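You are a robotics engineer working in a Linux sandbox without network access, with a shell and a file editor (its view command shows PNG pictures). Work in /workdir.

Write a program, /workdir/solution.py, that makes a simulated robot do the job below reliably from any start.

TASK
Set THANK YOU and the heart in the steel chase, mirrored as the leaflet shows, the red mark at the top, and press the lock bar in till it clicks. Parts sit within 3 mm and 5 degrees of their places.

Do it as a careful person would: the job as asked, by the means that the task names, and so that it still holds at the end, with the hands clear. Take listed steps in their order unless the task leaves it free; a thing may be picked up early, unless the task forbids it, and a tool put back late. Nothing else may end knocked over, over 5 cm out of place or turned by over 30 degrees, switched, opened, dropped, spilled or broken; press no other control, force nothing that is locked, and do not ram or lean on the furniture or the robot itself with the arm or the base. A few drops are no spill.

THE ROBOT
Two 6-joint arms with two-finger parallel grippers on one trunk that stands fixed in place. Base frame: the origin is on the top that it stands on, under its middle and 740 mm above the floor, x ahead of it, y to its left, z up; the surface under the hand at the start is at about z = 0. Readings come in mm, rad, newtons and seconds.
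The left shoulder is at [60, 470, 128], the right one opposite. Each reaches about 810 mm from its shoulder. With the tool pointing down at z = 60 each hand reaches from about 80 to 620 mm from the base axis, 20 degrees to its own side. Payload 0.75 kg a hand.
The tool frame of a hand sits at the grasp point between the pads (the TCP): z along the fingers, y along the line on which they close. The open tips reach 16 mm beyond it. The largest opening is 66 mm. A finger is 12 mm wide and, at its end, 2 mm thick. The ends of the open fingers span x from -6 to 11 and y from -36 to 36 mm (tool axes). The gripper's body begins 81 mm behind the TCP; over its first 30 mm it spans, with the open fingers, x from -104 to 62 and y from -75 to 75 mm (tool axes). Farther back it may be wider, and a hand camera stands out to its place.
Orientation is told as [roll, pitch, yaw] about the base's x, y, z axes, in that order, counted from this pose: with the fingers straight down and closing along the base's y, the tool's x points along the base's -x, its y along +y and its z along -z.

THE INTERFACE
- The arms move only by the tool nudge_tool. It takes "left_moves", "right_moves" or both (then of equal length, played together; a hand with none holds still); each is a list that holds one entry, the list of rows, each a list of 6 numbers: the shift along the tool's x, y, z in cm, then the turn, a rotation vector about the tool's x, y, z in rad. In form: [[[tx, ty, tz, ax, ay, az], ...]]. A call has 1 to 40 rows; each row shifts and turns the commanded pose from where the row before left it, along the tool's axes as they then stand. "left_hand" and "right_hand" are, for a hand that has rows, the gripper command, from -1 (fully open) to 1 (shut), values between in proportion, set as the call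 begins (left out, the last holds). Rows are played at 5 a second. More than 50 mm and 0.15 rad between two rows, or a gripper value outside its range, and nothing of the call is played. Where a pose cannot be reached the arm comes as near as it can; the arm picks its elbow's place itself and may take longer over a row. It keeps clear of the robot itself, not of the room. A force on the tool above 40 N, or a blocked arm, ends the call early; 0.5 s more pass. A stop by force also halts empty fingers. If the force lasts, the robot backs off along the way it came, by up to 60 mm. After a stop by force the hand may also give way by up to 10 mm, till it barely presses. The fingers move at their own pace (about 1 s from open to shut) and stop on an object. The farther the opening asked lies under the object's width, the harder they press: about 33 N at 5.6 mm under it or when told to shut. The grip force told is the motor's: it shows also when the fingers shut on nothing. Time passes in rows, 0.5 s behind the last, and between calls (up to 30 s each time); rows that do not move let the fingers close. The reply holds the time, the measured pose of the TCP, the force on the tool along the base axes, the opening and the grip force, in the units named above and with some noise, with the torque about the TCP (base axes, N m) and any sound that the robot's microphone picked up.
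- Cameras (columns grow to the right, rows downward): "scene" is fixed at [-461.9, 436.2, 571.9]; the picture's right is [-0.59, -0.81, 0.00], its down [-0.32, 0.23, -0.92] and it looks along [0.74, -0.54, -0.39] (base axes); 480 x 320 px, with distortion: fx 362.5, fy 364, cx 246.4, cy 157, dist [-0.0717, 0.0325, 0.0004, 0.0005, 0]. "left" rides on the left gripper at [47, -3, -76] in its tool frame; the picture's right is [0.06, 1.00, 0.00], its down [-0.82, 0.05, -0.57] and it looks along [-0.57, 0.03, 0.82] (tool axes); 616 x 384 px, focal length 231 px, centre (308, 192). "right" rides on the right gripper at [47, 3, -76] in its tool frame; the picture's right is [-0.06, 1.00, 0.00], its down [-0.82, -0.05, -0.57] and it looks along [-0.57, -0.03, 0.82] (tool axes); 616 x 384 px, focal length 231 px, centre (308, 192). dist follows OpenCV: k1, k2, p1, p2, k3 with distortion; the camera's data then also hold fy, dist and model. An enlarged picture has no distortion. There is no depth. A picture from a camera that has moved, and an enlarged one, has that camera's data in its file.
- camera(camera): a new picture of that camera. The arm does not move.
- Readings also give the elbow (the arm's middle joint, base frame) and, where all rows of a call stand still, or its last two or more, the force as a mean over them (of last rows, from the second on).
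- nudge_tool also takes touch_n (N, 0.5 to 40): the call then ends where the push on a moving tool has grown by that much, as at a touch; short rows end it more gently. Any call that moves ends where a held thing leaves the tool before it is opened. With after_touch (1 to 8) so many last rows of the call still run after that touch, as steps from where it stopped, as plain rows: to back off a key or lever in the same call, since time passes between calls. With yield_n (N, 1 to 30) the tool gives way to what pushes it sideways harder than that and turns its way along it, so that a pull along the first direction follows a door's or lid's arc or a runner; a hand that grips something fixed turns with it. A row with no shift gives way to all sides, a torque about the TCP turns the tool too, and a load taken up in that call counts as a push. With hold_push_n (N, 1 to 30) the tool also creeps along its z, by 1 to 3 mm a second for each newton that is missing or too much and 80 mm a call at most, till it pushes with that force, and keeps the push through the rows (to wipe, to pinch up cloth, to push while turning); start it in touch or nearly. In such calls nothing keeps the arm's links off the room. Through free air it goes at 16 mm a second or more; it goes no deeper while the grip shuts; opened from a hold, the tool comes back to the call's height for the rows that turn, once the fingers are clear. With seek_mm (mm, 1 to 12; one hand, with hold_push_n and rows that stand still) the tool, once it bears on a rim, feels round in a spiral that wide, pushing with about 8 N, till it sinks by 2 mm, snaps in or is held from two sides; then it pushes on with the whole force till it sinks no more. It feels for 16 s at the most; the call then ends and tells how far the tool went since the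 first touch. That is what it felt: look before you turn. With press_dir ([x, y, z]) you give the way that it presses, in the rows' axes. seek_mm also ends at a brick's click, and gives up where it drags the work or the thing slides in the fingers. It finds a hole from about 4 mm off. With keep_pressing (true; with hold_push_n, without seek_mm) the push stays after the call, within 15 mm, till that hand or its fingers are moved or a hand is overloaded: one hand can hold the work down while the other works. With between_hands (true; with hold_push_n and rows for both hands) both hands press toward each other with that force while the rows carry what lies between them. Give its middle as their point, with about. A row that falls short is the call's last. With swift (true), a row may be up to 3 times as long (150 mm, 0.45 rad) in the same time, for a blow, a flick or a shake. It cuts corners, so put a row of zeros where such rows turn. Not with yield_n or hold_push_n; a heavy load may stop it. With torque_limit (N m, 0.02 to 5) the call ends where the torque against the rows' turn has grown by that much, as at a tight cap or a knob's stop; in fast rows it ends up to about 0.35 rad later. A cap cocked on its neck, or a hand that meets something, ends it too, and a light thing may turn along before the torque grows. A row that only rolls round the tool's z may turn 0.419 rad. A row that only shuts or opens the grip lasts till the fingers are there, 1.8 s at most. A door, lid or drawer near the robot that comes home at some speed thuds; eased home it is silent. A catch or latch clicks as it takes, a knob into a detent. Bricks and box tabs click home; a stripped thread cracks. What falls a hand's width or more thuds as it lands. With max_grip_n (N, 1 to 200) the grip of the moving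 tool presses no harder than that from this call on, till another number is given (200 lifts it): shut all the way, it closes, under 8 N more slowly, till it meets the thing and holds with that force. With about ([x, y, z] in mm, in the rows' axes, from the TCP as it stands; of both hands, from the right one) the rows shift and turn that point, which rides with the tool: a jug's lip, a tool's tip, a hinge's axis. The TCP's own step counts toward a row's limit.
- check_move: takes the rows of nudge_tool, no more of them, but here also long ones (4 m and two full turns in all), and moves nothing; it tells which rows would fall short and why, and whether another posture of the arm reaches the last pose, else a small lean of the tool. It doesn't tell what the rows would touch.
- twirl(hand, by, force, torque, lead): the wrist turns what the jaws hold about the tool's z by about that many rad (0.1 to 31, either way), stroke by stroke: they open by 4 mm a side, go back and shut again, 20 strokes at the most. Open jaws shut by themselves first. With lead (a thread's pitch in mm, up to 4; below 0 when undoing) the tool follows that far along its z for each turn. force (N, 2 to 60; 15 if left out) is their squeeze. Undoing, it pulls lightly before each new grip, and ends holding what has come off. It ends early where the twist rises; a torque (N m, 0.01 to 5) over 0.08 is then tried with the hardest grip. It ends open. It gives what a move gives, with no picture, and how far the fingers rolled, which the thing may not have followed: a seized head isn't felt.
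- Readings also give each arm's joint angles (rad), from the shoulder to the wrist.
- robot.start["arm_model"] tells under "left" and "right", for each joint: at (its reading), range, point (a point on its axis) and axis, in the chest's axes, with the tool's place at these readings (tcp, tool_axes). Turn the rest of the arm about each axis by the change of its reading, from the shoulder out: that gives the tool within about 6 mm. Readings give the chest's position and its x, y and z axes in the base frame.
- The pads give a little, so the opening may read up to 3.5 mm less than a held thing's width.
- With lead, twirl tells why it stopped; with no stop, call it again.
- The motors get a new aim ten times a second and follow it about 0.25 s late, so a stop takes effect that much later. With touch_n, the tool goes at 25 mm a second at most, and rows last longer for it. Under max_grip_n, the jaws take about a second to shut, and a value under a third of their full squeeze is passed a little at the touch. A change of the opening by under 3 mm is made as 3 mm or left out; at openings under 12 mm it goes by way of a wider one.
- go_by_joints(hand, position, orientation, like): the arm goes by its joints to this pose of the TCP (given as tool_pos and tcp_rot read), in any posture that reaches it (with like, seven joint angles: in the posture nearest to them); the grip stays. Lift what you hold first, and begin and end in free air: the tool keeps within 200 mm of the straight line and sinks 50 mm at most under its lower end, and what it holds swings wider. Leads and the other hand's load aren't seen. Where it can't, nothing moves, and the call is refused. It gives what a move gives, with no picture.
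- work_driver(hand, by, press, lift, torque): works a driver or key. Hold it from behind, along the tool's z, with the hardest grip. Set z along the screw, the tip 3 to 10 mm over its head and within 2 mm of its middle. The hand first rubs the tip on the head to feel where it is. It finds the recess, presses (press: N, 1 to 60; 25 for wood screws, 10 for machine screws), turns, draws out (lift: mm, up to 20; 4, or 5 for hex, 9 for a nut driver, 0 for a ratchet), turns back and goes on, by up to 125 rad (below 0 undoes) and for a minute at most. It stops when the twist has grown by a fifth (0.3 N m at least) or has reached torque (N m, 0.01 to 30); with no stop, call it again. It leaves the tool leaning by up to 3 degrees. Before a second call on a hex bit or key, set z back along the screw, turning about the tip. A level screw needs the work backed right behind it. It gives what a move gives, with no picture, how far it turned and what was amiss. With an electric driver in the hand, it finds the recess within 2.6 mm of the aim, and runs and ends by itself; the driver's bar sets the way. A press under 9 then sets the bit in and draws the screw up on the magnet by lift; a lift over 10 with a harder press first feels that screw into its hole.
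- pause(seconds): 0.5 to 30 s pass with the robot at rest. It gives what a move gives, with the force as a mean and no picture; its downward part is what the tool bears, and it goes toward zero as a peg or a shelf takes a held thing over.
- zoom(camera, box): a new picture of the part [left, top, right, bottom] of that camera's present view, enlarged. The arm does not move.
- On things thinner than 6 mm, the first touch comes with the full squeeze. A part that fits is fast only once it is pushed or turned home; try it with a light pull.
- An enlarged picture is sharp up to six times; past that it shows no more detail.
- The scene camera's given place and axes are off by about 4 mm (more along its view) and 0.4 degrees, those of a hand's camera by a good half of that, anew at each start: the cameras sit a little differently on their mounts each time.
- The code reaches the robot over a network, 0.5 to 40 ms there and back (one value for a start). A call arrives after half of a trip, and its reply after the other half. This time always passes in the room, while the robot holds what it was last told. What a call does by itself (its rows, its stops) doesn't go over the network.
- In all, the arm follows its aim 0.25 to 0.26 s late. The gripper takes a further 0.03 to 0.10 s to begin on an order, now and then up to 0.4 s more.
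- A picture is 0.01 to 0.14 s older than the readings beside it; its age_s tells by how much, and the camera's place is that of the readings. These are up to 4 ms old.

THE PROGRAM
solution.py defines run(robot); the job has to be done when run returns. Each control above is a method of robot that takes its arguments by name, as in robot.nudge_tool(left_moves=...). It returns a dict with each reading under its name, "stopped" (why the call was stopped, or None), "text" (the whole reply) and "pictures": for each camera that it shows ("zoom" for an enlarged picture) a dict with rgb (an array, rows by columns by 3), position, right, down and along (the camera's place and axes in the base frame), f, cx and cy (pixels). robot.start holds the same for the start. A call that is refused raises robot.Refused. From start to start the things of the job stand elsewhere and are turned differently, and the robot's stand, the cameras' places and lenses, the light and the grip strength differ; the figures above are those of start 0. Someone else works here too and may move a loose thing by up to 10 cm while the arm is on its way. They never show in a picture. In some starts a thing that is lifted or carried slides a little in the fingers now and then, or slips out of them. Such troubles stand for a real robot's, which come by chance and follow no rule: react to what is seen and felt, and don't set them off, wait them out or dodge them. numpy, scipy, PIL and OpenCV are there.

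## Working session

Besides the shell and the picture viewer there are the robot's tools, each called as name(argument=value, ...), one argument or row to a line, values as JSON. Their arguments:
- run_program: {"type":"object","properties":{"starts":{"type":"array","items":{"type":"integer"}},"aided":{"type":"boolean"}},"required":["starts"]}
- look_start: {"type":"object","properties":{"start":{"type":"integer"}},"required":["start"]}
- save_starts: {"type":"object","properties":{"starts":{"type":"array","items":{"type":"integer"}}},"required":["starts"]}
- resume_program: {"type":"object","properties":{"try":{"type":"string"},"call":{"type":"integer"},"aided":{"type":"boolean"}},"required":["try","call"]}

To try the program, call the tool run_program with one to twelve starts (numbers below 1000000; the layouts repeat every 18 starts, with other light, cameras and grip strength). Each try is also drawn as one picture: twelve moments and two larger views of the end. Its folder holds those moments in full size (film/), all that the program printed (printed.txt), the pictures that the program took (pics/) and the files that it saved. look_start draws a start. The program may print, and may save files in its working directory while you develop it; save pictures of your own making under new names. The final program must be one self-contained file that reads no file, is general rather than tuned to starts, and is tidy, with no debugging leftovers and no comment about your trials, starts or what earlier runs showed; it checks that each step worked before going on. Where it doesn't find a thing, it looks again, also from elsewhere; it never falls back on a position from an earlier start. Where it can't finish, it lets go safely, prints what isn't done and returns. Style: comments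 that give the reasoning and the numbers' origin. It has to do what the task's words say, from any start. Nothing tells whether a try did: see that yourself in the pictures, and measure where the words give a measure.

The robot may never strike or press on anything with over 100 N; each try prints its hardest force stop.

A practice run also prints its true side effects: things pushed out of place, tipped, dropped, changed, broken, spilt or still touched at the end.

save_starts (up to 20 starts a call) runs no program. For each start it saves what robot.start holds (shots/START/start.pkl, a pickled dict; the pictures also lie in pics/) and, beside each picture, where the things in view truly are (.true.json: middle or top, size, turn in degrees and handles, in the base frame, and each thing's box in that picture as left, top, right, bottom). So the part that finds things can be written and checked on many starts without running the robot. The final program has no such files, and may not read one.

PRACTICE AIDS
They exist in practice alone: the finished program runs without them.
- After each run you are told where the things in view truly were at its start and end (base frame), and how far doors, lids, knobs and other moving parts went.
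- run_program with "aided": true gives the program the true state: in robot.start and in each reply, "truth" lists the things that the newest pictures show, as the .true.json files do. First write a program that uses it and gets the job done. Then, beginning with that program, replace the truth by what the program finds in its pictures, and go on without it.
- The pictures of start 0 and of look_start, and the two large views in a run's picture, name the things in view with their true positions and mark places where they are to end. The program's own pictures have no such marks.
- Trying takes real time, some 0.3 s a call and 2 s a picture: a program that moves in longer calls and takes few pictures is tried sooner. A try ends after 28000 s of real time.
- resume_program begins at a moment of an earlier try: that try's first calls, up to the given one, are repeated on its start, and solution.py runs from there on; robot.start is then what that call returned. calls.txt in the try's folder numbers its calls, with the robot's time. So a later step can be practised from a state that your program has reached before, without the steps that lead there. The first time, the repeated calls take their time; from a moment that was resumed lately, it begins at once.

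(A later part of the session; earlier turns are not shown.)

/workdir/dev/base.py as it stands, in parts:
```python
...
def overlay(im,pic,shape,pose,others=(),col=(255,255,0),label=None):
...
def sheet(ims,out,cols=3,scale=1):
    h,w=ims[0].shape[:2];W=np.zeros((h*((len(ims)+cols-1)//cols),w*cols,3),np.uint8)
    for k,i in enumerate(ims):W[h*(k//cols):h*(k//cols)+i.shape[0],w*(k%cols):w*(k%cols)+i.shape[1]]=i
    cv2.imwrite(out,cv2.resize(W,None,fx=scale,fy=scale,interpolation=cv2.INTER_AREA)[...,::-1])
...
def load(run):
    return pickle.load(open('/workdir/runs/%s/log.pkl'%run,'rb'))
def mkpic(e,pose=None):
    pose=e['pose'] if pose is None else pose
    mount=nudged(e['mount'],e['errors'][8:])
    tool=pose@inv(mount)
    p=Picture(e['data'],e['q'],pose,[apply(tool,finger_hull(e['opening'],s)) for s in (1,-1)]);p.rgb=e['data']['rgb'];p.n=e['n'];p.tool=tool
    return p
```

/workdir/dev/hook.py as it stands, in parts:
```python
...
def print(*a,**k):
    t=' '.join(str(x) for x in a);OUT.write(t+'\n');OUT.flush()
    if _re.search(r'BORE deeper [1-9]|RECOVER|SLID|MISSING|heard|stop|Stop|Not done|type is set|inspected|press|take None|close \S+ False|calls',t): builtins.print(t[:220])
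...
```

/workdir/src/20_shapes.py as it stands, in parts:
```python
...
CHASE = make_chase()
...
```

```bash
cd /workdir; cat src/60_bench.py
```

```text
# ----------------------------------------------------------------------------
# The bench: moving over it and finding the things on it.
# ----------------------------------------------------------------------------

def on_bench(point):
    """The part of the bench that the arms work on, short of the leaflet and its pictures."""
    return -60 < point[0] < 570 and abs(point[1]) < 560


def sweep(near):
    """Points that cover the bench in pictures of 240 by 380 mm, the nearest first."""
    points = np.mgrid[80:460:4j, -385:385:6j, 20:21].reshape(3, -1).T
    return points[np.argsort(norm(points - near, axis=1))]


def misfit(part, pose):
    """The step from the part's place to its pose in the chase's frame."""
    steps = gap(part.places, pose)
    return steps[norm(steps[:, 3:], axis=1).argmin()]


def near_place(part, pose):
    """Whether a part stands so that the pushes still to come will bring it home."""
    slack = (5 if part.ink else 2, 18 if part is SPACER else 5, 3.5, 6 * DEG, 3 * DEG, 8 * DEG)
    return (abs(misfit(part, pose)) < slack).all()


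def stands_free(pose):
    """Whether the spacer at this pose has yet to be pushed up to the first row."""
    return misfit(SPACER, pose)[1] < -3


def neighbours(pose, poses, reach):
    """Of the parts with these poses, those within reach of the pose, the nearest first."""
    distances = {part: norm(other[:3, 3] - pose[:3, 3]) for part, other in poses.items()}
    return [part for part in sorted(poses, key=distances.get) if distances[part] < reach]


class Bench:
    """The arms, and what they have seen of the things on the bench."""

    def __init__(self, robot):
        self.arms = [Arm(robot, "left"), Arm(robot, "right")]
        self.calibration = Calibration(self.arms)
        self.calibrated = False
        self.fixtures = [(FIXTURES, np.eye(4))]
        self.loose = {}                     # the loose parts' poses, as last seen
        self.set = {}                       # the poses of those in the chase, in its frame
        self.touched = False                # whether those may have moved since they were measured
        self.held = None                    # the part in the working arm's hand
        self.grasp = None                   # the tool's pose in the held part's frame
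        self.working = None                 # the arm that is not parked
        self.near = np.array([300, 0, 20])  # where a search begins; at first where both arms reach
        self.glimpses = []                  # (part, place) of what wasn't seen well enough

    @property
    def chase(self):
        return self.calibration.chase

    @property
    def missing(self):
        return [part for part in PARTS if part not in [*self.loose, *self.set, self.held]]

    def hand_and_load(self):
        """Points over the open hand and the corners of what it holds, in the tool's frame."""
        load = [apply(inv(self.grasp), self.held.corners)] if self.held else []
        return np.vstack([hand_points(66)] + load)

    def load(self, pic):
        """The held part, if any, as a list of (shape, pose): it hides things in the picture."""
        tool = pic.pose @ inv(self.working.mount())
        return [(self.held, tool @ inv(self.grasp))] if self.held else []

    def forme(self, chase):
        """The chase at this pose and the parts set in it, as (shape, pose) pairs."""
        return [(CHASE, chase)] + [(part, chase @ pose) for part, pose in self.set.items()]

    def things(self, but=None):
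        forme = [] if self.calibration.first_chase is None else self.forme(self.chase)
        return [thing for thing in forme + list(self.loose.items()) if thing[0] is not but]

    def travel(self, arm, goal, **options):
        """Go up, across and down.

        Across, all of the hand and its load passes 14 mm over the highest thing on the bench,
        and no higher, so that a part that slips out hasn't far to fall. The hand turns only
        180 mm or more from the mast, as its body sweeps round by 130 mm.
        """
        if self.working not in (arm, None):
            self.park(self.working)
        self.working = arm
        if arm.command is None:
            arm.anchor()
        start, points = arm.aim, self.hand_and_load()
        tops = [apply(pose, shape.corners)[:, 2].max() for shape, pose in self.things()]
        over = max([BOARD + FLOOR + FACE] + tops) + 14
        way = np.concatenate([[start, start], arm.between(start, goal, 10), [goal]])
        if norm(gap(start, goal)[3:]) > 0.3 or norm(gap(start, goal)[:2]) > 60:
            way[1:-1, :2, 3] *= np.maximum(180 / norm(way[1:-1, :2, 3], axis=1, keepdims=True), 1)
        way[:, 2, 3] += np.maximum(over - apply(way, points)[..., 2].min(1), 0)
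        arm.arrive(*way, goal, **options)

    def park(self, arm):
        """Out of the other arm's way, over its own end of the bench."""
        self.working = arm
        self.travel(arm, frame(TOOL_DOWN, (290, 0.9 * arm.shoulder[1], 170)), within=30)
        self.working = None

    def view(self, target, distance, sight=-Z, arms=None, heading=None, line=OVER_FINGERS):
        """Bring a camera to that distance from the target, looking nearly along sight.

        heading is the wish for the tool's x. Returns the arm, or None if neither gets there.
        """
        best, sights, hand = (np.inf, None, None), ATTITUDES @ line, self.hand_and_load()
        for arm in arms or ([self.working] if self.held else self.arms):
            poses = frame(ATTITUDES, target - distance * sights - ATTITUDES @ arm.mount()[:3, 3])
            # No part stands 65 mm high; a hand that would come lower stays farther off.
            low = np.maximum(65 - apply(poses, hand)[..., 2].min(1), 0)
            poses = shift(sights * (low / sights[:, 2])[:, None]) @ poses
            cost = 0.3 * arm.strain(poses) + (norm(sights - sight, axis=1) / 0.25) ** 2
            cost += 0.3 * abs(arm.motors_for(poses) - arm.goal).max(1) + (arm is not self.working)
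            if heading is not None:
                cost += (norm(ATTITUDES[:, :, 0] - heading, axis=1) / 0.4) ** 2
            cost[room(apply(poses, hand), self.fixtures) < 20] = np.inf
            if cost.min() < best[0]:
                best = (cost.min(), arm, poses[cost.argmin()])
        _, arm, pose = best
        if arm:
            try:
                self.travel(arm, pose, opening=None if self.held else 66, within=30, rest=3)
            except Halted:
                if self.held:
                    raise
                return None
        return arm

    def find_chase(self, near):
        for target in [near, *sweep(near)]:
            arm = self.view(target, 320)
            if arm:
                pic = arm.picture()
                for guess in guess_chase(pic, on_bench):
                    hiding = self.forme(guess)[1:] + self.load(pic)
                    fit = track(pic, CHASE, guess, spread((4, 4, 8), (2, 2, 6)), hiding)
                    if fit.score > 0.65 and fit.seen > 500:
                        self.calibration.start_chase(fit.pose)
                        return
        raise Unfinished("the chase was not found")

    def calibrate(self, arm):
        """View the chase with the hand turned and leaning every way."""
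        target = apply(self.chase, [RIM * Z])[0]
        out = unit((target - arm.shoulder) * (1, 1, 0))
        across = np.cross(Z, out)
        views = [(290, 0.4 * out, -out), (250, 0.2 * out + 0.4 * across, -across),
                 (250, 0.4 * out, out), (250, 0.2 * out - 0.4 * across, across),
                 (200, 0.1 * out, -out)]
        seen = 0
        for distance, slant, heading in views:
            if self.view(target, distance, unit(slant - Z), [arm], heading):
                seen += self.calibration.see_chase(arm, arm.picture(target, 230))
        return seen >= 4

    def get_bearings(self):
        """Find how the cameras sit, where the chase is and how the arms' readings are off."""
        for arm in self.arms:
            seen = self.calibration.see_fingers(arm, arm.picture(apply(arm.pose, [10 * Z])[0], 70))
            self.park(arm)
            if not seen:
                self.calibration.see_fingers(arm, arm.picture(apply(arm.pose, [10 * Z])[0], 70))
        self.find_chase(self.near)
        self.place_furniture()
        for arm in sorted(self.arms, key=lambda arm: arm is not self.working):
            if not self.calibrate(arm):
                self.find_chase(self.chase[:3, 3])
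                if not self.calibrate(arm):
                    raise Unfinished(f"the {arm.side} camera did not make out the chase")
        self.place_furniture()
        self.calibrated = True

    def place_furniture(self):
        self.fixtures[1:] = [(FURNITURE, self.chase), (LEAFLET, self.chase @ LEAFLET_STAND)]

    def notice(self, pic):
        """Enter the loose parts that the picture shows, and return their fits."""
        wanted = [part for part in PARTS if part not in self.set and part is not self.held]
        taken, seen = self.forme(self.chase), {}
        for merit, part, fit in detect(pic, wanted, on_bench, taken):
            middle = apply(fit.pose, [part.middle])
            if merit < 0.5 or part in seen or room(middle, taken[1:]) < 3:
                continue                    # a better match has taken that name or that place
            # Cut off by the frame, even the board's edge passes for a bar.
            whole = pic.clear(pic.project(apply(fit.pose, part.edges[:, :3]))).mean() > 0.9
            if merit > 0.65 and whole:
                seen[part], self.loose[part] = fit, fit.pose
                taken.append((part, fit.pose))
            else:
                self.glimpses.append((part, middle[0]))
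        return seen

    def scan(self, target, distance, span, **options):
        """Look for parts round the target, if any is missing; returns a list of the picture."""
        arm = self.missing and self.view(target, distance, **options)
        if not arm:
            return []
        pic = arm.picture(target, span)
        self.notice(pic)
        pic.blurs.clear()
        return [pic]

    def plainest(self, pictures):
        """What in the pictures has the body of a missing block, as plain_blocks, the best first."""
        wanted = [part for part in self.missing if part.ink]
        found = [entry for pic in pictures
                 for entry in plain_blocks(pic, wanted, on_bench, self.things()) if entry[0] > 0.5]
        return sorted(found, key=lambda entry: -entry[0])

    def inspect(self, middle):
        """Look for the type of a block that shows none from above, from each of its sides.

        It may lie underneath, or behind a wall or a neighbour: then the body has to do.
        """
        pictures = self.scan(middle, 190, 110)
        above = self.plainest(pictures)
        if not above:
            return
        _, part, pose = above[0]
        middle, missing = apply(pose, [part.middle])[0], self.missing
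        for side in np.vstack([pose[:3, :3].T[::-1], -pose[:3, :3].T[::-1]]):
            if abs(side[2]) < 0.7 and self.missing == missing:
                pictures += self.scan(middle, 220, 110, sight=unit(-1.2 * side - Z),
                                      line=BETWEEN_FINGERS)
        if self.missing == missing:
            ways = ways_round(above)
            merits = [support(pictures, *way, self.things()) for way in ways]
            if max(merits) > 0.65:      # a block gives about 0.9, grain and shadows about 0.4
                part, pose = ways[np.argmax(merits)]
                self.loose[part] = pose

    def locate(self):
        """Search till every part's place is known: from above first, in the end also slanting."""
        self.glimpses, visited = [], []
        pictures = [pic for target in [self.near, *sweep(self.near)]
                    for pic in self.scan(target, 320, 240)]
        for part, place in self.glimpses[:]:
            if part in self.missing:
                pictures += self.scan(place, 230, 170)
        for _, part, pose in self.plainest(pictures):
            middle = apply(pose, [part.middle])[0]
            if len(visited) < 8 and all(norm(middle - old) > 25 for old in visited):
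                visited.append(middle)
                self.inspect(middle)
        for sight in (unit(-X - Z), unit(X - Z)):
            for target in sweep(self.near):
                self.scan(target, 300, 220, sight=sight, line=BETWEEN_FINGERS)
        if self.missing:
            raise Unfinished("not found: " + ", ".join(part.name for part in self.missing))

    def look_closely(self, part, arm, tool):
        """See the part from just behind an arm's tool pose, so that the same errors hold for both.

        With no arm given, either looks from above. A part that isn't there counts as missing.
        """
        self.near, span = apply(self.loose[part], [part.middle])[0], 70 + part.size[0]
        wish = (tool[:3, :3] @ OVER_FINGERS, [arm], tool[:3, 0]) if arm else ()
        arm = self.view(self.near, 100 + 0.6 * span, *wish)
        if not arm:
            return False
        pic, last = arm.picture(self.near, span), self.loose.pop(part)
        fits = [track(pic, part, last, spread(4, 4), self.things()),
                self.notice(pic).get(part, NO_FIT)]
        others = self.things(part)
        merits = [fit.score if part.ink and looks_right(pic, part, fit.pose, others, None) is None
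                  else merit_of(pic, part, fit, others) for fit in fits]
        if max(merits) > 0.55:
            self.loose[part] = fits[np.argmax(merits)].pose
        return part in self.loose

    def see_forme(self):
        """A picture of the chase from above that bears out where the chase is."""
        for distance in (220, 260, 300):
            target = apply(self.chase, [RIM * Z])[0]
            arm = self.view(target, distance)
            if arm:
                pic = arm.picture(target, 0.85 * distance)
                if self.calibration.see_chase(arm, pic, self.things(CHASE) + self.load(pic)):
                    return pic
            self.calibration.loosen_chase(3, 2)
            if distance == 260:
                self.find_chase(target)
        raise Unfinished("the chase was lost from sight")

    def check(self):
        """Measure the parts in the chase; one that isn't at its place is loose or missing again."""
        self.calibration.loosen_chase(0.7, 0.3)
        pic, self.touched = self.see_forme(), False
        for part, pose in list(self.set.items())[::-1]:
            others = self.things(part)
            flat = shift((0, 0, FLOOR - pose[2, 3])) @ levelled(part, pose)
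            fit = track(pic, part, self.chase @ flat, spread((2, 2, 0.3), (0.3, 0.3, 2)), others)
            # A block has room to drop flat, but a new bar may hang with one end on the 11 mm rim.
            if part is LOCK or (part is SPACER and stands_free(pose)):
                for end in (1, -1):
                    hanging = shift((2 * end, flat[1, 3], FLOOR + 5.5)) @ spin(Y, -5.7 * end * DEG)
                    other = track(pic, part, self.chase @ hanging @ frame(flat[:3, :3]),
                                  spread((1, 2, 0.5), (0.3, 0.5, 1), self.chase[:3, :3]), others)
                    fit = other if other.score > fit.score + 0.1 else fit
            self.set[part] = inv(self.chase) @ fit.pose
            merit = merit_of(pic, part, fit, others)
            if merit < 0.4 or not near_place(part, self.set[part]):
                del self.set[part]
                self.near = self.chase[:3, 3]
                if merit > 0.65:
                    self.loose[part] = fit.pose
```

```bash
cd /workdir; cat src/70_job.py; cat dev/hook.py; cat dev/fault5.py
```

```text
# ----------------------------------------------------------------------------
# The job.
# ----------------------------------------------------------------------------

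class Job(Bench):
    """Sets the parts one by one, each step chosen from what was last seen and felt."""

    def __init__(self, robot):
        super().__init__(robot)
        self.presses = 0                    # on the lock bar since it was last taken
        self.evicted = set()                # parts that have to come out of their places again

    @property
    def due(self):
        return next((part for part in PARTS if part not in self.set), None)

    def plan(self, part, holds, rest):
        """Straight into the chase if the part is due and that is easy, else upright onto a stage.

        rest is how the part lies. If no hand can stand it up from there, it is first laid on its
        side elsewhere.
        """
        things = self.fixtures + self.things(part)
        around = [thing for thing in things if thing[0] is not CHASE and thing[0] not in self.set]
        stages = self.fixtures[1][1] @ STAGES
        every = [(0, arm, grasp) for arm in self.arms for grasp in grasps_of(part)]
        ready = part is self.due and not self.touched and set(self.blockers()) <= {part}
        plan = plan_direct(part, holds if ready else [], self.chase, around)
        if plan.cost > 5:
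            finals = [plan_direct(part, [hold], self.chase, self.fixtures)[:3] for hold in every]
            staged = plan_staged(part, holds, np.eye(4), [hold for hold in finals if hold[0] < 12],
                                 stages, things)
            plan = plan if plan.cost < staged.cost + 3 else staged
        if plan.cost > 12 and rest[2, 2] < 0.5:
            face_down = rest[2, 2] < -0.5
            for side in frame(turn(90 * DEG * np.array([X, -X, Y, -Y]))) if face_down else [rest]:
                slanted = [hold for hold in every
                           if max(lean_of(hold[2]), lean_of(side @ hold[2])) < 50 * DEG]
                laid = plan_staged(part, holds, side, slanted, stages, things)
                plan = min(plan, laid._replace(cost=laid.cost + 6), key=lambda plan: plan.cost)
        return plan

    def plan_pick(self, part, play, change=0.3):
        """The plan for a loose part, with the fingers play mm wider than it as they come down.

        change is the cost of bringing in the other arm.
        """
        pose, holds = self.loose[part], []
        # Heights are 3 mm unsure from afar; what counts is the hand's height over the part's foot.
        sunk = min(room(apply(pose, part.corners), self.fixtures), 0)
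        things = [(shape, shift(sunk * Z) @ at) for shape, at in self.fixtures] + self.things(part)
        for grasp in grasps_of(part):
            for arm in self.arms * int(lean_of(pose @ grasp) < 70 * DEG):
                cost = effort(arm, (pose @ grasp)[None], grasp_width(part, grasp) + play, things)[0]
                if cost < np.inf:
                    holds.append((cost + change * (arm is not self.working), arm, grasp))
        return self.plan(part, holds, frame(levelled(part, pose)[:3, :3]))

    def blockers(self):
        """Loose parts that lie in or on the chase."""
        cavity = [(Shape("cavity", [((-60, -54, 0), (60, 54, 99))], 1), self.chase)]
        return [part for part, pose in self.loose.items()
                if room(apply(pose, part.edges[:, :3]), cavity) < 0]

    def choose(self):
        """The part to take next, with its plan and the fingers' play.

        That is the part that is due, unless another lies in the chase or hems it in.
        """
        parts = self.blockers() or [self.due]
        for part in parts + neighbours(self.loose[parts[0]], self.loose, 110)[1:]:
            for play in (14, 7):
                plan = self.plan_pick(part, play)
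                if plan.arm:
                    return part, plan, play
        return parts[0], NO_PLAN, 7

    def evict(self, part):
        """Count a set part as loose, so that it is taken out."""
        self.loose[part] = self.chase @ self.set.pop(part)
        self.evicted.add(part)

    def make_room(self, part):
        """Have the nearest block or the lock bar taken out; the spacer offers no hold once home."""
        near = [other for other in neighbours(inv(self.chase) @ self.loose[part], self.set, 60)
                if other is not SPACER]
        if not near:
            raise Unfinished(f"no hand can take the {part.name} from where it lies")
        self.evict(near[0])

    def pick(self):
        """Take the next part, unless a closer look shows that it has to be planned anew."""
        part, plan, play = self.choose()
        arm = plan.arm
        aimed = self.loose[part] @ plan.grasp if arm else None
        if not self.look_closely(part, arm, aimed):
            if arm and part in self.loose:
                arm.shun(aimed)
        elif near_place(part, inv(self.chase) @ self.loose[part]) and part not in self.evicted:
            self.set[part] = inv(self.chase) @ self.loose.pop(part)
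        else:
            plan = self.plan_pick(part, play, change=2)
            if not (arm or plan.arm):
                self.make_room(part)
            elif plan.arm is arm and norm(gap(aimed, self.loose[part] @ plan.grasp)[:3]) < 40:
                if not self.take(part, arm, plan.grasp, play):
                    arm.shun(self.loose[part] @ plan.grasp)

    def take(self, part, arm, grasp, play):
        """Come down round the part, shut the fingers and lift it; tells whether that worked."""
        width = grasp_width(part, grasp)
        self.travel(arm, shift(22 * Z) @ self.loose[part] @ grasp, opening=width + play, within=3)
        # A last look, with the fingertips just over the part: it may have been moved.
        fit = track(arm.picture(), part, self.loose[part], spread(2, 2), self.things(part))
        if fit.score < 0.5:
            return False
        self.loose[part], tool = fit.pose, fit.pose @ grasp
        arm.arrive(shift(17 * Z) @ tool, within=play / 8)
        arm.go(tool, pace=8)
        if norm(gap(arm.pose, tool)[:3]) > 5:           # a finger has met something
            return False
        arm.arrive(tool)
        arm.grip(0)
        if abs(arm.opening - width) > 4:
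            arm.grip(max(width, arm.opening) + play)
            return False
        self.held, self.grasp = part, inv(self.loose.pop(part)) @ arm.pose
        self.presses, self.evicted = 0, self.evicted - {part}
        arm.go(shift(20 * Z) @ arm.aim, pace=10)
        return True

    def feel_held(self):
        """Whether the fingers still stand as wide as the held part; the pads give up to 3.5 mm."""
        return abs(self.working.opening - grasp_width(self.held, self.grasp)) < 4

    def see_held(self, arm):
        """Measure the grasp anew; returns the picture, and whether the part had slid far."""
        if not self.feel_held():
            raise Halted("the part has left the fingers")
        pic, before = arm.picture(), self.grasp
        tool = pic.pose @ inv(arm.mount())
        for mm, deg in ((2, 3), (5, 15)):
            cov = spread((mm, 1, mm), (1.5, deg, 2), tool[:3, :3])
            fit = track(pic, self.held, tool @ inv(before), cov)
            if fit.score > 0.55:
                self.grasp = inv(fit.pose) @ tool
                break
        step = gap(inv(before), inv(self.grasp))
        return pic, norm(step[:3]) > 4 or norm(step[3:]) > 5 * DEG

    def release(self, arm, play):
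        """Open by play mm and draw back; returns the part's pose as it was let go."""
        pose, opening = arm.pose @ inv(self.grasp), arm.opening + play
        self.held = None
        arm.grip(opening)
        arm.go(shift(30 * Z) @ arm.aim, pace=15)
        return pose

    def deliver(self):
        """Take the held part to the chase, or to a stage where it can be taken better."""
        arm, part = self.working, self.held
        for later in PARTS[PARTS.index(part) + 1:]:     # a gap between set parts is too tight
            if part is self.due and later in self.set and later is not SPACER:
                self.evict(later)
        rest = frame(levelled(part, arm.pose @ inv(self.grasp))[:3, :3])
        plan = self.plan(part, [(0, arm, self.grasp)], rest)
        if plan.final:
            self.set_in(arm, plan.goal)
        elif plan.cost < np.inf:
            self.travel(arm, shift(14 * Z) @ plan.goal @ self.grasp, within=3)
            pic, slid = self.see_held(arm)
            self.notice(pic)
            if not slid and room(apply(plan.goal, part.edges[:, :3]), self.things()) > 8:
                self.put_down(arm)
        else:
            self.put_down(arm)

    def put_down(self, arm):
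        """Lower the held part to 1.5 mm over what is under it, and let go."""
        part, drops = self.held, np.arange(0, 150, 0.5)
        poses = shift(np.outer(-drops, Z)) @ arm.aim
        points = np.vstack([apply(inv(self.grasp), np.vstack([part.corners, part.edges[::3, :3]])),
                            hand_points(arm.opening)])
        free = room(apply(poses, points), self.fixtures + self.things())
        arm.arrive(poses[np.argmax(free < 1.5)], pace=8)
        self.loose[part] = levelled(part, self.release(arm, 12))

    def way_in(self, part):
        """Offsets from the part's place (x, y, z in mm and a tilt about y) that lead it home.

        The arm is too soft to hit gaps of 1 mm, so the part comes down 4 mm short and is pushed
        against its neighbours, 2.5 mm beyond where it meets them. The first offset is free.
        """
        misfits = [np.zeros(6)] + [misfit(*entry) for entry in self.set.items()]
        x, y = np.min(misfits, axis=0)[:2] - 4
        push = 1.2 + 2.5        # a row that is pushed home stands 1.2 mm beyond its place
        # A bar goes in one end first, and stays tilted till that end is well under the rim.
        if part is SPACER:      # the fingers need 13 mm between it and the row
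            return [(-3.5, y - 9, 10, 5), (3, y - 9, 10, 5), (3, y - 9, 4, 3), (2, y - 9, -0.5, 0)]
        if part is LOCK:        # it first meets the row over the rim
            return [(-3.5, y, 18, 4), (-3.5, push, 18, 4), (-3.5, push, 9.5, 5), (3, push, 9.5, 5),
                    (3, push, 5, 3), (2, 2.5, 0.5, 0)]
        if part.name in ("K", "heart"):     # the last of a row meets its neighbour over the rim
            return [(x, y, 16, 0), (push, y, 16, 0), (push, y, 2.5, 0), (push, push, 2.5, 0),
                    (2.5, 2.5, -0.5, 0)]
        return [(x, y, 3, 0), (push, push, 3, 0), (2.5, 2.5, -0.5, 0)]

    def set_in(self, arm, place):
        """Measure grasp and chase from just above, and lead the part in."""
        def tool_at(x, y, z, tilt):
            pose = shift(place[:3, 3] + (x, y, z)) @ spin(Y, tilt * DEG) @ frame(place[:3, :3])
            return self.chase @ pose @ self.grasp

        part, way = self.held, self.way_in(self.held)
        x, y, _, tilt = way[0]
        for again in (False, True):
            self.travel(arm, tool_at(x, y, FACE + 12, tilt), within=3)
            pic, slid = self.see_held(arm)
            if slid:
                return
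            self.calibration.loosen_chase(0.3, 0.1)
            if self.calibration.see_chase(arm, pic, self.things(CHASE) + self.load(pic)) or again:
                break
            self.see_forme()
        arm.arrive(tool_at(x, y, FACE + 6, tilt))
        self.touched = True
        for i, (x, y, z, tilt) in enumerate(way):
            if arm.bear_down(tool_at(x, y, z, tilt), pace=3 if i else 8) > 4.5:
                self.see_held(arm)      # it may only have slid down in the fingers
            high = gap(tool_at(x, y, z, tilt), arm.pose)[2]
            if high > 4.5:              # it stands on the rim or a neighbour
                # Sideways first: lifted along a neighbour, it would draw that out too.
                eased = tool_at(min(x, -1), min(y, -1), z + high + 3, tilt)
                arm.go(eased, shift(30 * Z) @ eased, pace=10)
                arm.shun(eased)
                return
        self.set[part] = inv(self.chase) @ self.release(arm, 7)

    def fingertips(self, point):
        """The arm and tool pose that put the fingertips there, upright and side by side along x."""
        rots = self.chase[:3, :3] @ turn(np.outer((90 * DEG, -90 * DEG), Z)) @ TOOL_DOWN
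        tools = frame(rots, apply(self.chase, [point]) - rots @ TIP)
        return min(((effort(arm, tool[None], 40, self.fixtures)[0], arm, tool)
                    for arm in self.arms for tool in tools), key=lambda way: way[0])[1:]

    def push_spacer(self):
        """Two fingertips 40 mm apart keep it square as they push it and the row above it home."""
        # The fingers' narrow sides meet the spacer's edge 7 mm from the middle of their tips.
        arm, touch = self.fingertips(self.set[SPACER][:3, 3] + (0, -9 - 7, 7))
        along, way = self.chase[:3, 1], 1 - misfit(SPACER, self.set[SPACER])[1]
        self.travel(arm, shift(22 * Z - 5 * along) @ touch, opening=40)
        arm.arrive(shift(-5 * along) @ touch, pace=10)
        arm.go(shift((way + 4) * along) @ touch, pace=4)
        self.set[SPACER], self.touched = shift(way * Y) @ self.set[SPACER], True
        back = shift((way - 5) * along) @ touch
        arm.go(back, shift(30 * Z) @ back, pace=15)

    def press_lock(self):
        """Press on the handle, harder and harder till the catch is heard."""
        arm, touch = self.fingertips(self.set[LOCK][:3, 3] + LOCK.size[2] * Z)
        self.travel(arm, shift(16 * Z) @ touch, opening=14)
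        arm.go(shift(4 * Z) @ touch, pace=5)
        for newtons in (12, 20, 30):
            if not self.clicked:
                arm.press(hold_push_n=newtons)
        if not self.clicked:        # beyond 30 N only the command's depth presses; 40 N stop it
            arm.press(depth=20)
        self.presses, self.touched = self.presses + 1, True

    @property
    def clicked(self):
        """Whether the lock bar's catch has been heard; after that, nothing may be pulled at."""
        return any(arm.clicked for arm in self.arms)

    def recover(self):
        """After a stop: feel whether the part is still held; if not, it lies somewhere below."""
        arm, self.touched = self.working, True
        if self.held:
            self.near = arm.pose[:3, 3] * (1, 1, 0) + 20 * Z
            arm.play([], rest=5)
            if not self.feel_held():
                self.held = None
            elif self.clicked and self.held is LOCK:
                self.set[LOCK] = inv(self.chase) @ self.release(arm, 7)

    def step(self):
        """Do the next thing; returns True when there is nothing more to do."""
        if not self.calibrated:
            self.get_bearings()
        elif self.held:
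            self.deliver()
        elif self.touched:
            self.check()
        elif self.clicked:
            return True
        elif self.missing:
            self.locate()
        elif SPACER in self.set and stands_free(self.set[SPACER]):
            self.push_spacer()
        elif self.due:
            self.pick()
        elif self.presses < 2:
            self.press_lock()
        else:
            self.evict(LOCK)
        return False

    def work(self):
        """Step on till the job is done, and take stock after each move that was cut short."""
        halted = False
        for _ in range(200):        # a part takes 3 steps, and up to 3 more for each new grasp
            try:
                if halted:
                    self.recover()
                halted = False
                if self.step():
                    return
            except Halted:
                halted = True
        raise Unfinished("too many attempts")

    def withdraw(self):
        """Put down what is held and take the hands out of the way."""
        for _ in range(3):
            try:
                if self.held:
                    self.put_down(self.working)
                if self.working:
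                    self.park(self.working)
                return
            except (Halted, Unfinished):
                continue

    def undone(self):
        """What the last look didn't find within the task's 3 mm and 5 degrees, and the click."""
        steps = {part: misfit(part, pose) for part, pose in self.set.items()}
        return ([f"the {part.name} isn't seen at its place" for part in PARTS if part not in steps
                 or norm(steps[part][:2]) > 3 or norm(steps[part][3:]) > 5 * DEG]
                + ["the lock bar hasn't clicked"] * (not self.clicked))


def run(robot):
    job = Job(robot)
    try:
        job.work()
    except Exception as reason:     # whatever it is, the hands still have to let go and clear off
        print(f"Stopped ({type(reason).__name__}): {reason}")
    job.withdraw()
    undone = "; ".join(job.undone())
    print(f"Not done: {undone}." if undone else "The type is set and the lock bar has clicked.")


# ======== development hooks ========
import pickle, time, traceback
np.set_printoptions(suppress=True,linewidth=220,precision=1)
import builtins,re as _re
OUT=open('trace.txt','w')
def print(*a,**k):
    t=' '.join(str(x) for x in a);OUT.write(t+'\n');OUT.flush()
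    if _re.search(r'BORE deeper [1-9]|RECOVER|SLID|MISSING|heard|stop|Stop|Not done|type is set|inspected|press|take None|close \S+ False|calls',t): builtins.print(t[:220])
LOG=[];STATS=dict(calls=0,pics=0)
class Spy:
    def __init__(s,r): s._r=r;s.start=r.start;s.Refused=r.Refused;s.truth={t['name']:t for t in r.start.get('truth',[])};s.clock=0
    def __getattr__(s,n):
        f=getattr(s._r,n)
        def g(**k):
            r=f(**k);STATS['calls']+=1
            if n in('zoom','camera'):STATS['pics']+=1
            if STATS["pics"]>450 or STATS["calls"]>1500: raise SystemError('dev budget')
            s.clock=r.get('clock',s.clock)
            for t in r.get('truth',[]):s.truth[t['name']]=t
            ex=[l for l in r['text'].split('\n') if l and not l.startswith(('left_','right_','chest','clock','left joints','right joints'))]
            ex=[l for l in ex if not l.startswith("stops so far")]
            if ex and n not in('zoom','camera'):print('   [%d %s]'%(STATS['calls'],n),ex)
            s.last=r
            return r
        return g
_pic=Arm.picture
def picture(s,*a,**k):
    p=_pic(s,*a,**k);r=s.robot.last
    p.n=STATS['calls'];p.data=list(r['pictures'].values())[0]
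    LOG.append(dict(kind='pic',n=p.n,h=s.side,data=p.data,q=p.motors,pose=p.pose.copy(),errors=s.errors.copy(),mount=s.given_mount,opening=s.opening,truth=dict(s.robot.truth)))
    return p
Arm.picture=picture
def yaw(M): return np.degrees(np.arctan2(M[1,0],M[0,0]))
def tilt(M): return np.degrees(np.arccos(np.clip(M[2,2],-1,1)))
def ps(M): return '%s y%.1f t%.1f'%(M[:3,3],yaw(M),tilt(M))
U6=np.array([1,1,1,57.3,57.3,57.3])
_track=track;LAST={}
def track(pic,shape,prior,cov,others=()):
    f=_track(pic,shape,prior,cov,others);LAST['fit']=f;LAST['prior']=prior
    LOG.append(dict(kind='fit',n=getattr(pic,'n',0),name=shape.name,cam=pic.pose.copy(),prior=prior,cov=cov,pose=f.pose,score=f.score,others=[(a.name,b) for a,b in others]))
    return f
_upd=Calibration.update
def update(s,arm,pic,shape,*a):
    ok=_upd(s,arm,pic,shape,*a);f=LAST['fit']
    if not ok or f.score<0.7 or norm(gap(LAST['prior'],f.pose)[:3])>2: print(' #%d cal'%pic.n,arm.side,shape.name,ok,'%.2f/%d'%(f.score,f.seen),'innov',gap(LAST['prior'],f.pose)*U6,'' if s.first_chase is None else 'chase '+ps(s.chase))
    return ok
Calibration.update=update
def dump(): pickle.dump(LOG,open('log.pkl','wb'));print(STATS)
def trace(cls,name,show):
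    f=getattr(cls,name)
    def g(s,*a,**k):
        r=f(s,*a,**k)
        try: show(s,r,*a,**k)
        except Exception: traceback.print_exc()
        return r
    setattr(cls,name,g)
TN={p:('letter %s block'%p.name.lower() if len(p.name)==1 else {'heart':'heart block','spacer':'spacer bar'}.get(p.name,p.name)) for p in PARTS}
def tr(b,p):
    t=b.arms[0].robot.truth.get(TN[p]);return '' if not t else 'TRUE %s y%d t%d'%(t['centre'],t['yaw'],t['tilt'])
def N(): return '#%d'%STATS['calls']
def gs(g): return 'tip %s lean %.1f cl %s'%(apply(g,[TIP])[0],lean_of(g)/DEG,g[:3,1].round(2).tolist())
def mid(p,M): return '%s y%.1f t%.1f'%(apply(M,[p.middle])[0],yaw(M),tilt(M))
trace(Bench,'locate',lambda s,r:print(N(),'located',' '.join('%s%s t%d'%(p.name[:2],apply(m,[p.middle])[0].round().astype(int).tolist(),tilt(m)) for p,m in s.loose.items())))
trace(Bench,'inspect',lambda s,r,m:print(N(),'inspected',m,[p.name for p in s.missing]))
trace(Bench,'look_closely',lambda s,r,p,*a:print(N(),'close',p.name,r,p in s.loose and mid(p,s.loose[p]),tr(s,p)))
def show_plan(s,r,p,h,rest):
    t=('plan',p.name,'%.1f'%r.cost)+(() if r.arm is None else (r.arm.side,'final' if r.final else 'stage '+ps(r.goal),gs(r.grasp)))
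    if t[3:5]!=LAST.get('plan',t[:0])[3:5] or t[1]!=LAST['plan'][1]: print(N(),*t)
    LAST['plan']=t
trace(Job,'plan',show_plan)
trace(Job,'take',lambda s,r,*a:print(N(),'take',s.held and (s.held.name,gs(s.grasp)),s.working.opening,'last fit %.2f'%LAST['fit'].score,gap(LAST['prior'],LAST['fit'].pose)*U6))
trace(Job,'see_held',lambda s,r,a:print(N(),'held','%.2f/%d'%(LAST['fit'].score,LAST['fit'].seen),gs(s.grasp),'moved',gap(LAST['prior'],LAST['fit'].pose)*U6,'SLID' if r[1] else ''))
trace(Arm,'bear_down',lambda s,r,p,**k:(r>3.5 or s.aim[2,3]<p[2,3]-1) and print(N(),'BORE deeper %.1f left %.1f'%(p[2,3]-s.aim[2,3],r),s.read('wrist_force')))
trace(Job,'evict',lambda s,r,p:print(N(),'EVICT stop',p.name))
trace(Job,'recover',lambda s,r:print(N(),'RECOVER',s.held and s.held.name))
_merit=merit_of;MER={}
def merit_of(pic,part,fit,others=()):
    MER[part]=m=_merit(pic,part,fit,others);return m
def show_check(s,r):
    L=list(s.set.items());L=L if LOCK in s.set else [e for i,e in enumerate(L) if i==len(L)-1 or MER.get(e[0],0)<0.65 or abs(misfit(*e)[:2]).max()>1.8]
    print(N(),'check',len(s.set),' | '.join('%s %.2f %s'%(p.name,MER.get(p,0),(misfit(p,m)*U6)[[0,1,5] if p.ink else slice(6)]) for p,m in L),'MISSING '+str([p.name for p in s.missing]) if s.missing else '')
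trace(Bench,'check',show_check)
trace(Arm,'press',lambda s,r,**k:print(N(),'press',k,s.pose[:3,3],s.read('wrist_force'),s.reply['stopped'],s.clicked))
_rel=Job.release
def release(s,arm,play):
    print(N(),'release',s.held.name,'miss',gap(arm.aim,arm.pose)*U6,'F',arm.read('wrist_force'));return _rel(s,arm,play)
Job.release=release
VERB=[False]
def show_play(s,r,*a,**k):
    if VERB[0]: print('   ',N(),s.side[0],'aim',s.aim[:3,3],'miss',gap(s.aim,s.pose)*U6,'F',np.array(s.read('wrist_force')),'w',s.opening)
trace(Arm,'play',show_play)
def verbose(cls,name):
    f=getattr(cls,name)
    def g(*a,**k):
        VERB[0]=True
        try: return f(*a,**k)
        finally: VERB[0]=False
    setattr(cls,name,g)

verbose(Job,'set_in');verbose(Job,'push_spacer')
_run=run
def run(robot):
    robot=Spy(robot)
    try: _run(robot)
    except Exception: traceback.print_exc(file=__import__('sys').stdout)
    dump()

# fault injection: parts are let go over the chase, a little off their places
import random
RND=random.Random();DROPS={}
_tv=Bench.travel
def travel(s,arm,goal,**k):
    if not DROPS:
        RND.seed(int(arm.robot.start['right_tool_pos'][0]*10))
        DROPS.update({p:1 for p in RND.sample(PARTS[:5],1)+RND.sample(PARTS[6:10],2)})
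        DROPS[RND.choice((SPACER,LOCK))]=RND.random()<0.6
    if s.held and DROPS.get(s.held) and norm(goal[:2,3]-s.chase[:2,3])<70:
        DROPS[s.held]=0
        mid=shift((RND.uniform(-22,22),RND.uniform(-22,22),RND.uniform(0,15)))@goal
        _tv(s,arm,mid,within=5)
        print(N(),'FAULT stop drop',s.held.name,ps(arm.pose@inv(s.grasp)))
        arm.grip(arm.opening+8);arm.grip(0);raise Halted('dev drop')
    _tv(s,arm,goal,**k)
Bench.travel=travel
```

```bash
cd /workdir; cp final_v1.py solution.py; cat runs/034_start69/trace.txt | cut -c1-220; ls runs/034_start69 runs/034_start69/pics
```

```text
 #1 cal left fingers True 1.00/123 innov [-0.3 -1.5 -3.   0.   0.  -0.2] 
 #10 cal left chase True 0.90/1059 innov [ 0.6  2.7  2.4 -2.7  2.9  0. ] chase [274.3 -52.7   8.9] y-91.9 t0.0
 #14 cal left chase True 0.78/1077 innov [ 0.6 -1.7  2.6 -0.4 -0.2 -0. ] chase [272.7 -52.9   9. ] y-92.1 t0.0
 #22 cal right chase True 0.89/1107 innov [19.   1.8 -5.1 -0.6 -0.5 -2.3] chase [278.5 -50.5   9. ] y-91.3 t0.0
 #24 cal right chase True 0.58/1029 innov [-2.1 -0.8  1.4 -0.3  0.6  0.1] chase [283.6 -48.1   9.1] y-90.7 t0.0
 #26 cal right chase False 0.42/1044 innov [-1.9  0.   0.4  0.3  0.   0.1] chase [283.6 -48.1   9.1] y-90.7 t0.0
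 #29 cal right chase False 0.43/1062 innov [-3.6  0.3 -0.9  0.1  0.3 -0.2] chase [283.6 -48.1   9.1] y-90.7 t0.0
 #35 cal right chase True 0.82/1077 innov [ 5.7 -2.1 -0.4  0.1  0.  -0.3] chase [285.2 -47.5   8.9] y-90.6 t0.0
 #37 cal right chase True 0.60/1002 innov [-0.2 -0.9  0.2 -0.1  0.   0. ] chase [285.  -47.8   9. ] y-90.5 t0.0
 #39 cal right chase False 0.44/1068 innov [-2.   0.   0.2  0.3  0.   0.1] chase [285.  -47.8   9. ] y-90.5 t0.0
 #42 cal right chase False 0.48/1062 innov [-1.3  1.5  0.2  0.2  0.1 -0. ] chase [285.  -47.8   9. ] y-90.5 t0.0
Stopped (Unfinished): the right camera did not make out the chase
Not done: the T isn't seen at its place; the H isn't seen at its place; the A isn't seen at its place; the N isn't seen at its place; the K isn't seen at its place; the spacer isn't seen at its place; the Y isn't seen at
{'calls': 45, 'pics': 19}
runs/034_start69:
calls.txt
film
film.png
log.pkl
pics
printed.txt
solution.py
trace.txt

runs/034_start69/pics:
000_left.json
000_left.png
000_right.json
000_right.png
000_scene.json
000_scene.png
001_zoom.json
001_zoom.png
004_zoom.json
004_zoom.png
010_left.json
010_left.png
013_zoom.json
013_zoom.png
016_zoom.json
016_zoom.png
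019_zoom.json
019_zoom.png
023_zoom.json
023_zoom.png
026_zoom.json
026_zoom.png
030_zoom.json
030_zoom.png
033_zoom.json
033_zoom.png
035_zoom.json
035_zoom.png
039_zoom.json
039_zoom.png
042_zoom.json
042_zoom.png
045_right.json
045_right.png
048_zoom.json
048_zoom.png
051_zoom.json
051_zoom.png
054_zoom.json
054_zoom.png
058_zoom.json
058_zoom.png
061_zoom.json
061_zoom.png
```

```bash
cd /workdir; cat > dev/c69.py <<'E'
from base import *
L=load('034_start69')
pics={e['n']:e for e in L if e['kind']=='pic'}
ims=[]
for e in L:
    if e['kind']=='fit' and e['name']=='chase':
        p=mkpic(pics[e['n']],e['cam'])
        im=p.rgb.copy()
        overlay(im,p,CHASE,e['pose'],label='%d %s %.2f'%(e['n'],pics[e['n']]['h'],e['score']))
        cv2.putText(im,'%d %s %.2f'%(e['n'],pics[e['n']]['h'],e['score']),(5,20),0,0.6,(255,0,255),2)
        ims.append(im)
        print(e['n'],pics[e['n']]['h'],e['score'],im.shape)
sheet(ims[7:16],'/tmp/a.png',3,1)
E
cd dev && python3 c69.py
```

```text
8 left 0.37427986 (384, 616, 3)
8 left 0.83760685 (384, 616, 3)
10 left 0.89518416 (384, 616, 3)
12 left 0.90633607 (384, 616, 3)
14 left 0.7817869 (384, 616, 3)
17 left 0.9411765 (384, 616, 3)
19 left 0.869403 (384, 616, 3)
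22 right 0.8943089 (384, 616, 3)
24 right 0.5752966 (384, 616, 3)
26 right 0.42326987 (384, 616, 3)
29 right 0.4333406 (384, 616, 3)
31 right 0.79310346 (384, 616, 3)
33 right 0.33548757 (384, 616, 3)
33 right 0.66481996 (384, 616, 3)
35 right 0.81615597 (384, 616, 3)
37 right 0.59560305 (384, 616, 3)
39 right 0.44458562 (384, 616, 3)
42 right 0.47540033 (384, 616, 3)
44 right 0.8116883 (384, 616, 3)
```

View /tmp/a.png

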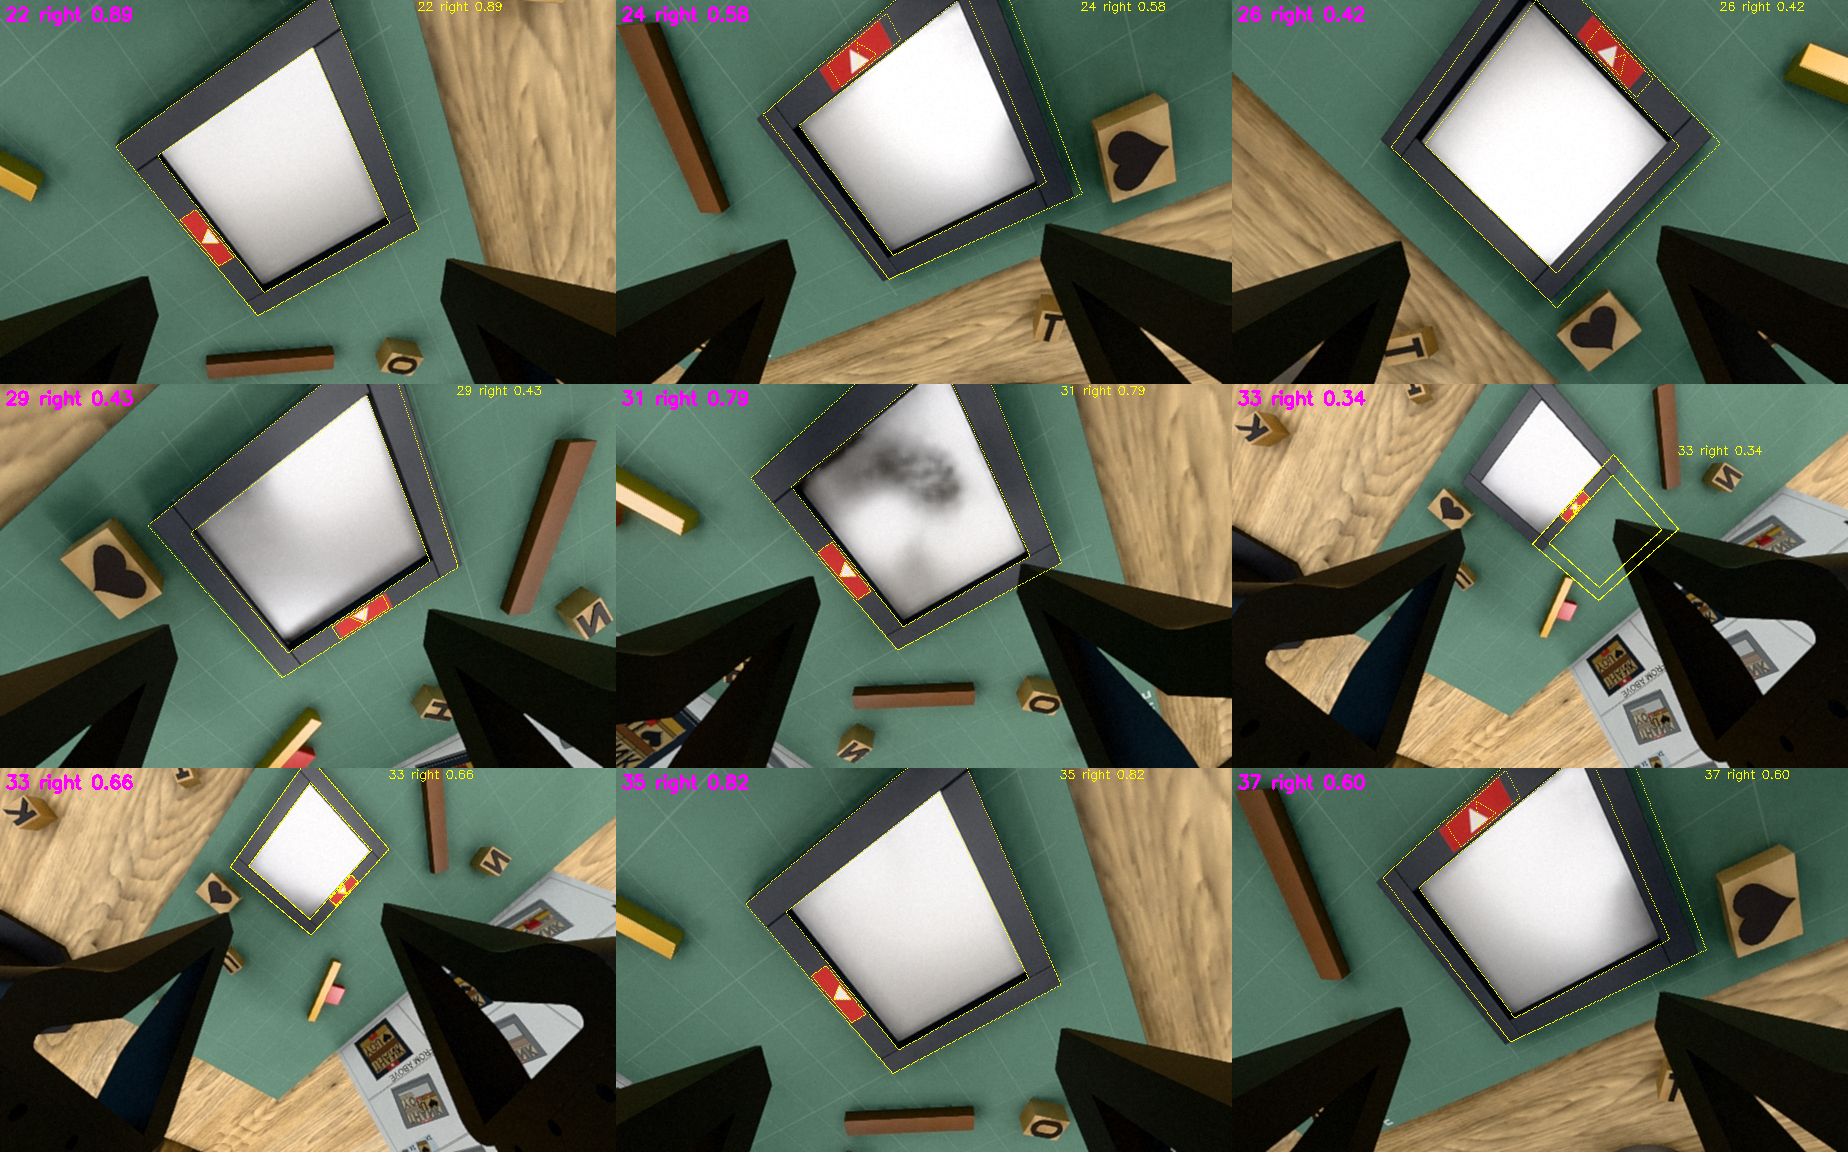

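```bash
cd /workdir; cat > dev/calstat.py <<'E'
from base import *
import glob
from multiprocessing import Pool
def one(r):
    try: L=load(r)
    except Exception as e: return r,None
    pics={e['n']:e for e in L if e['kind']=='pic'}
    out=[]
    for e in L:
        if e['kind']=='fit' and e['name']=='chase' and e['n'] in pics and pics[e['n']]['data']['f']>240:
            out.append((e['n'],pics[e['n']]['h'][0],round(float(e['score']),2)))
        if e['kind']=='fit' and e['name'] not in ('chase','fingers'): break
    return r,out
runs=sorted(os.path.basename(os.path.dirname(f)) for f in glob.glob('/workdir/runs/*/log.pkl'))
runs=[r for r in runs if int(r[:3])>=12 and 'start100' not in r]
with Pool(4) as p:
    for r,o in p.imap(one,runs):
        if o: print(r,' '.join('%s%.2f'%(h,s) for n,h,s in o))
E
cd dev && nproc && free -g && time python3 calstat.py
```

```text
2
               total        used        free      shared  buff/cache   available
Mem:               3           0           3           0           0           3
Swap:              0           0           0
016_start18 l0.91 l0.91 l0.87 l0.95 l0.87 r0.88 r0.98 r0.84 r0.92 r0.86
023_start55 r0.91 r0.94 r0.79 r0.91 r0.76 l0.91 l0.90 l0.89 l0.95 l0.89
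033_start60 l0.94 l0.94 l0.94 l0.87 l0.92 r0.86 r0.89 r0.94 r0.79 r0.85
033_start61 r0.88 r0.82 r0.87 r0.88 r0.72 l0.90 l0.92 l0.88 l0.96 l0.73
033_start62 l0.89 l0.80 l0.85 l0.93 l0.86 r0.87 r0.97 r0.92 r0.91 r0.81
033_start63 r0.83 r0.99 r0.75 r0.91 r0.77 l0.90 l0.88 l0.91 l0.81 l0.88
033_start64 r0.84 r0.88 r0.85 r0.85 r0.74 l0.90 l0.93 l0.98 l0.98 l0.74
033_start65 r0.92 r0.84 r0.93 r0.93 r0.87 l0.89 l0.90 l0.90 l0.96 l0.69
033_start66 r0.84 r0.97 r0.82 r0.86 r0.75 l0.87 l0.88 l0.87 l0.96 l0.71
033_start67 l0.91 l0.88 l0.89 l0.98 l0.78 r0.91 r0.98 r0.85 r0.92 r0.87
034_start61 r0.88 r0.84 r0.88 r0.88 r0.72 l0.89 l0.92 l0.88 l0.97 l0.72
034_start62 l0.92 l0.79 l0.85 l0.93 l0.86 r0.87 r0.99 r0.92 r0.84 r0.81
034_start63 r0.83 r0.99 r0.74 r0.92 r0.77 l0.90 l0.87 l0.91 l0.83 l0.86
034_start65 r0.92 r0.84 r0.94 r0.92 r0.88 l0.89 l0.91 l0.91 l0.96 l0.68
034_start68 l0.91 l0.74 l0.85 l0.88 l0.82 r0.87 r0.97 r0.80 r0.90 r0.83
034_start69 l0.90 l0.91 l0.78 l0.94 l0.87 r0.89 r0.58 r0.42 r0.43 r0.79 r0.82 r0.60 r0.44 r0.48 r0.81
034_start70 r0.92 r0.94 r0.84 r0.94 r0.91 l0.90 l0.92 l0.89 l0.96 l0.73
034_start71 r0.77 r0.94 r0.81 r0.84 r0.67 l0.91 l0.91 l0.83 l0.94 l0.75
real	0m2.855s
user	0m1.611s
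sys	0m2.049s
```

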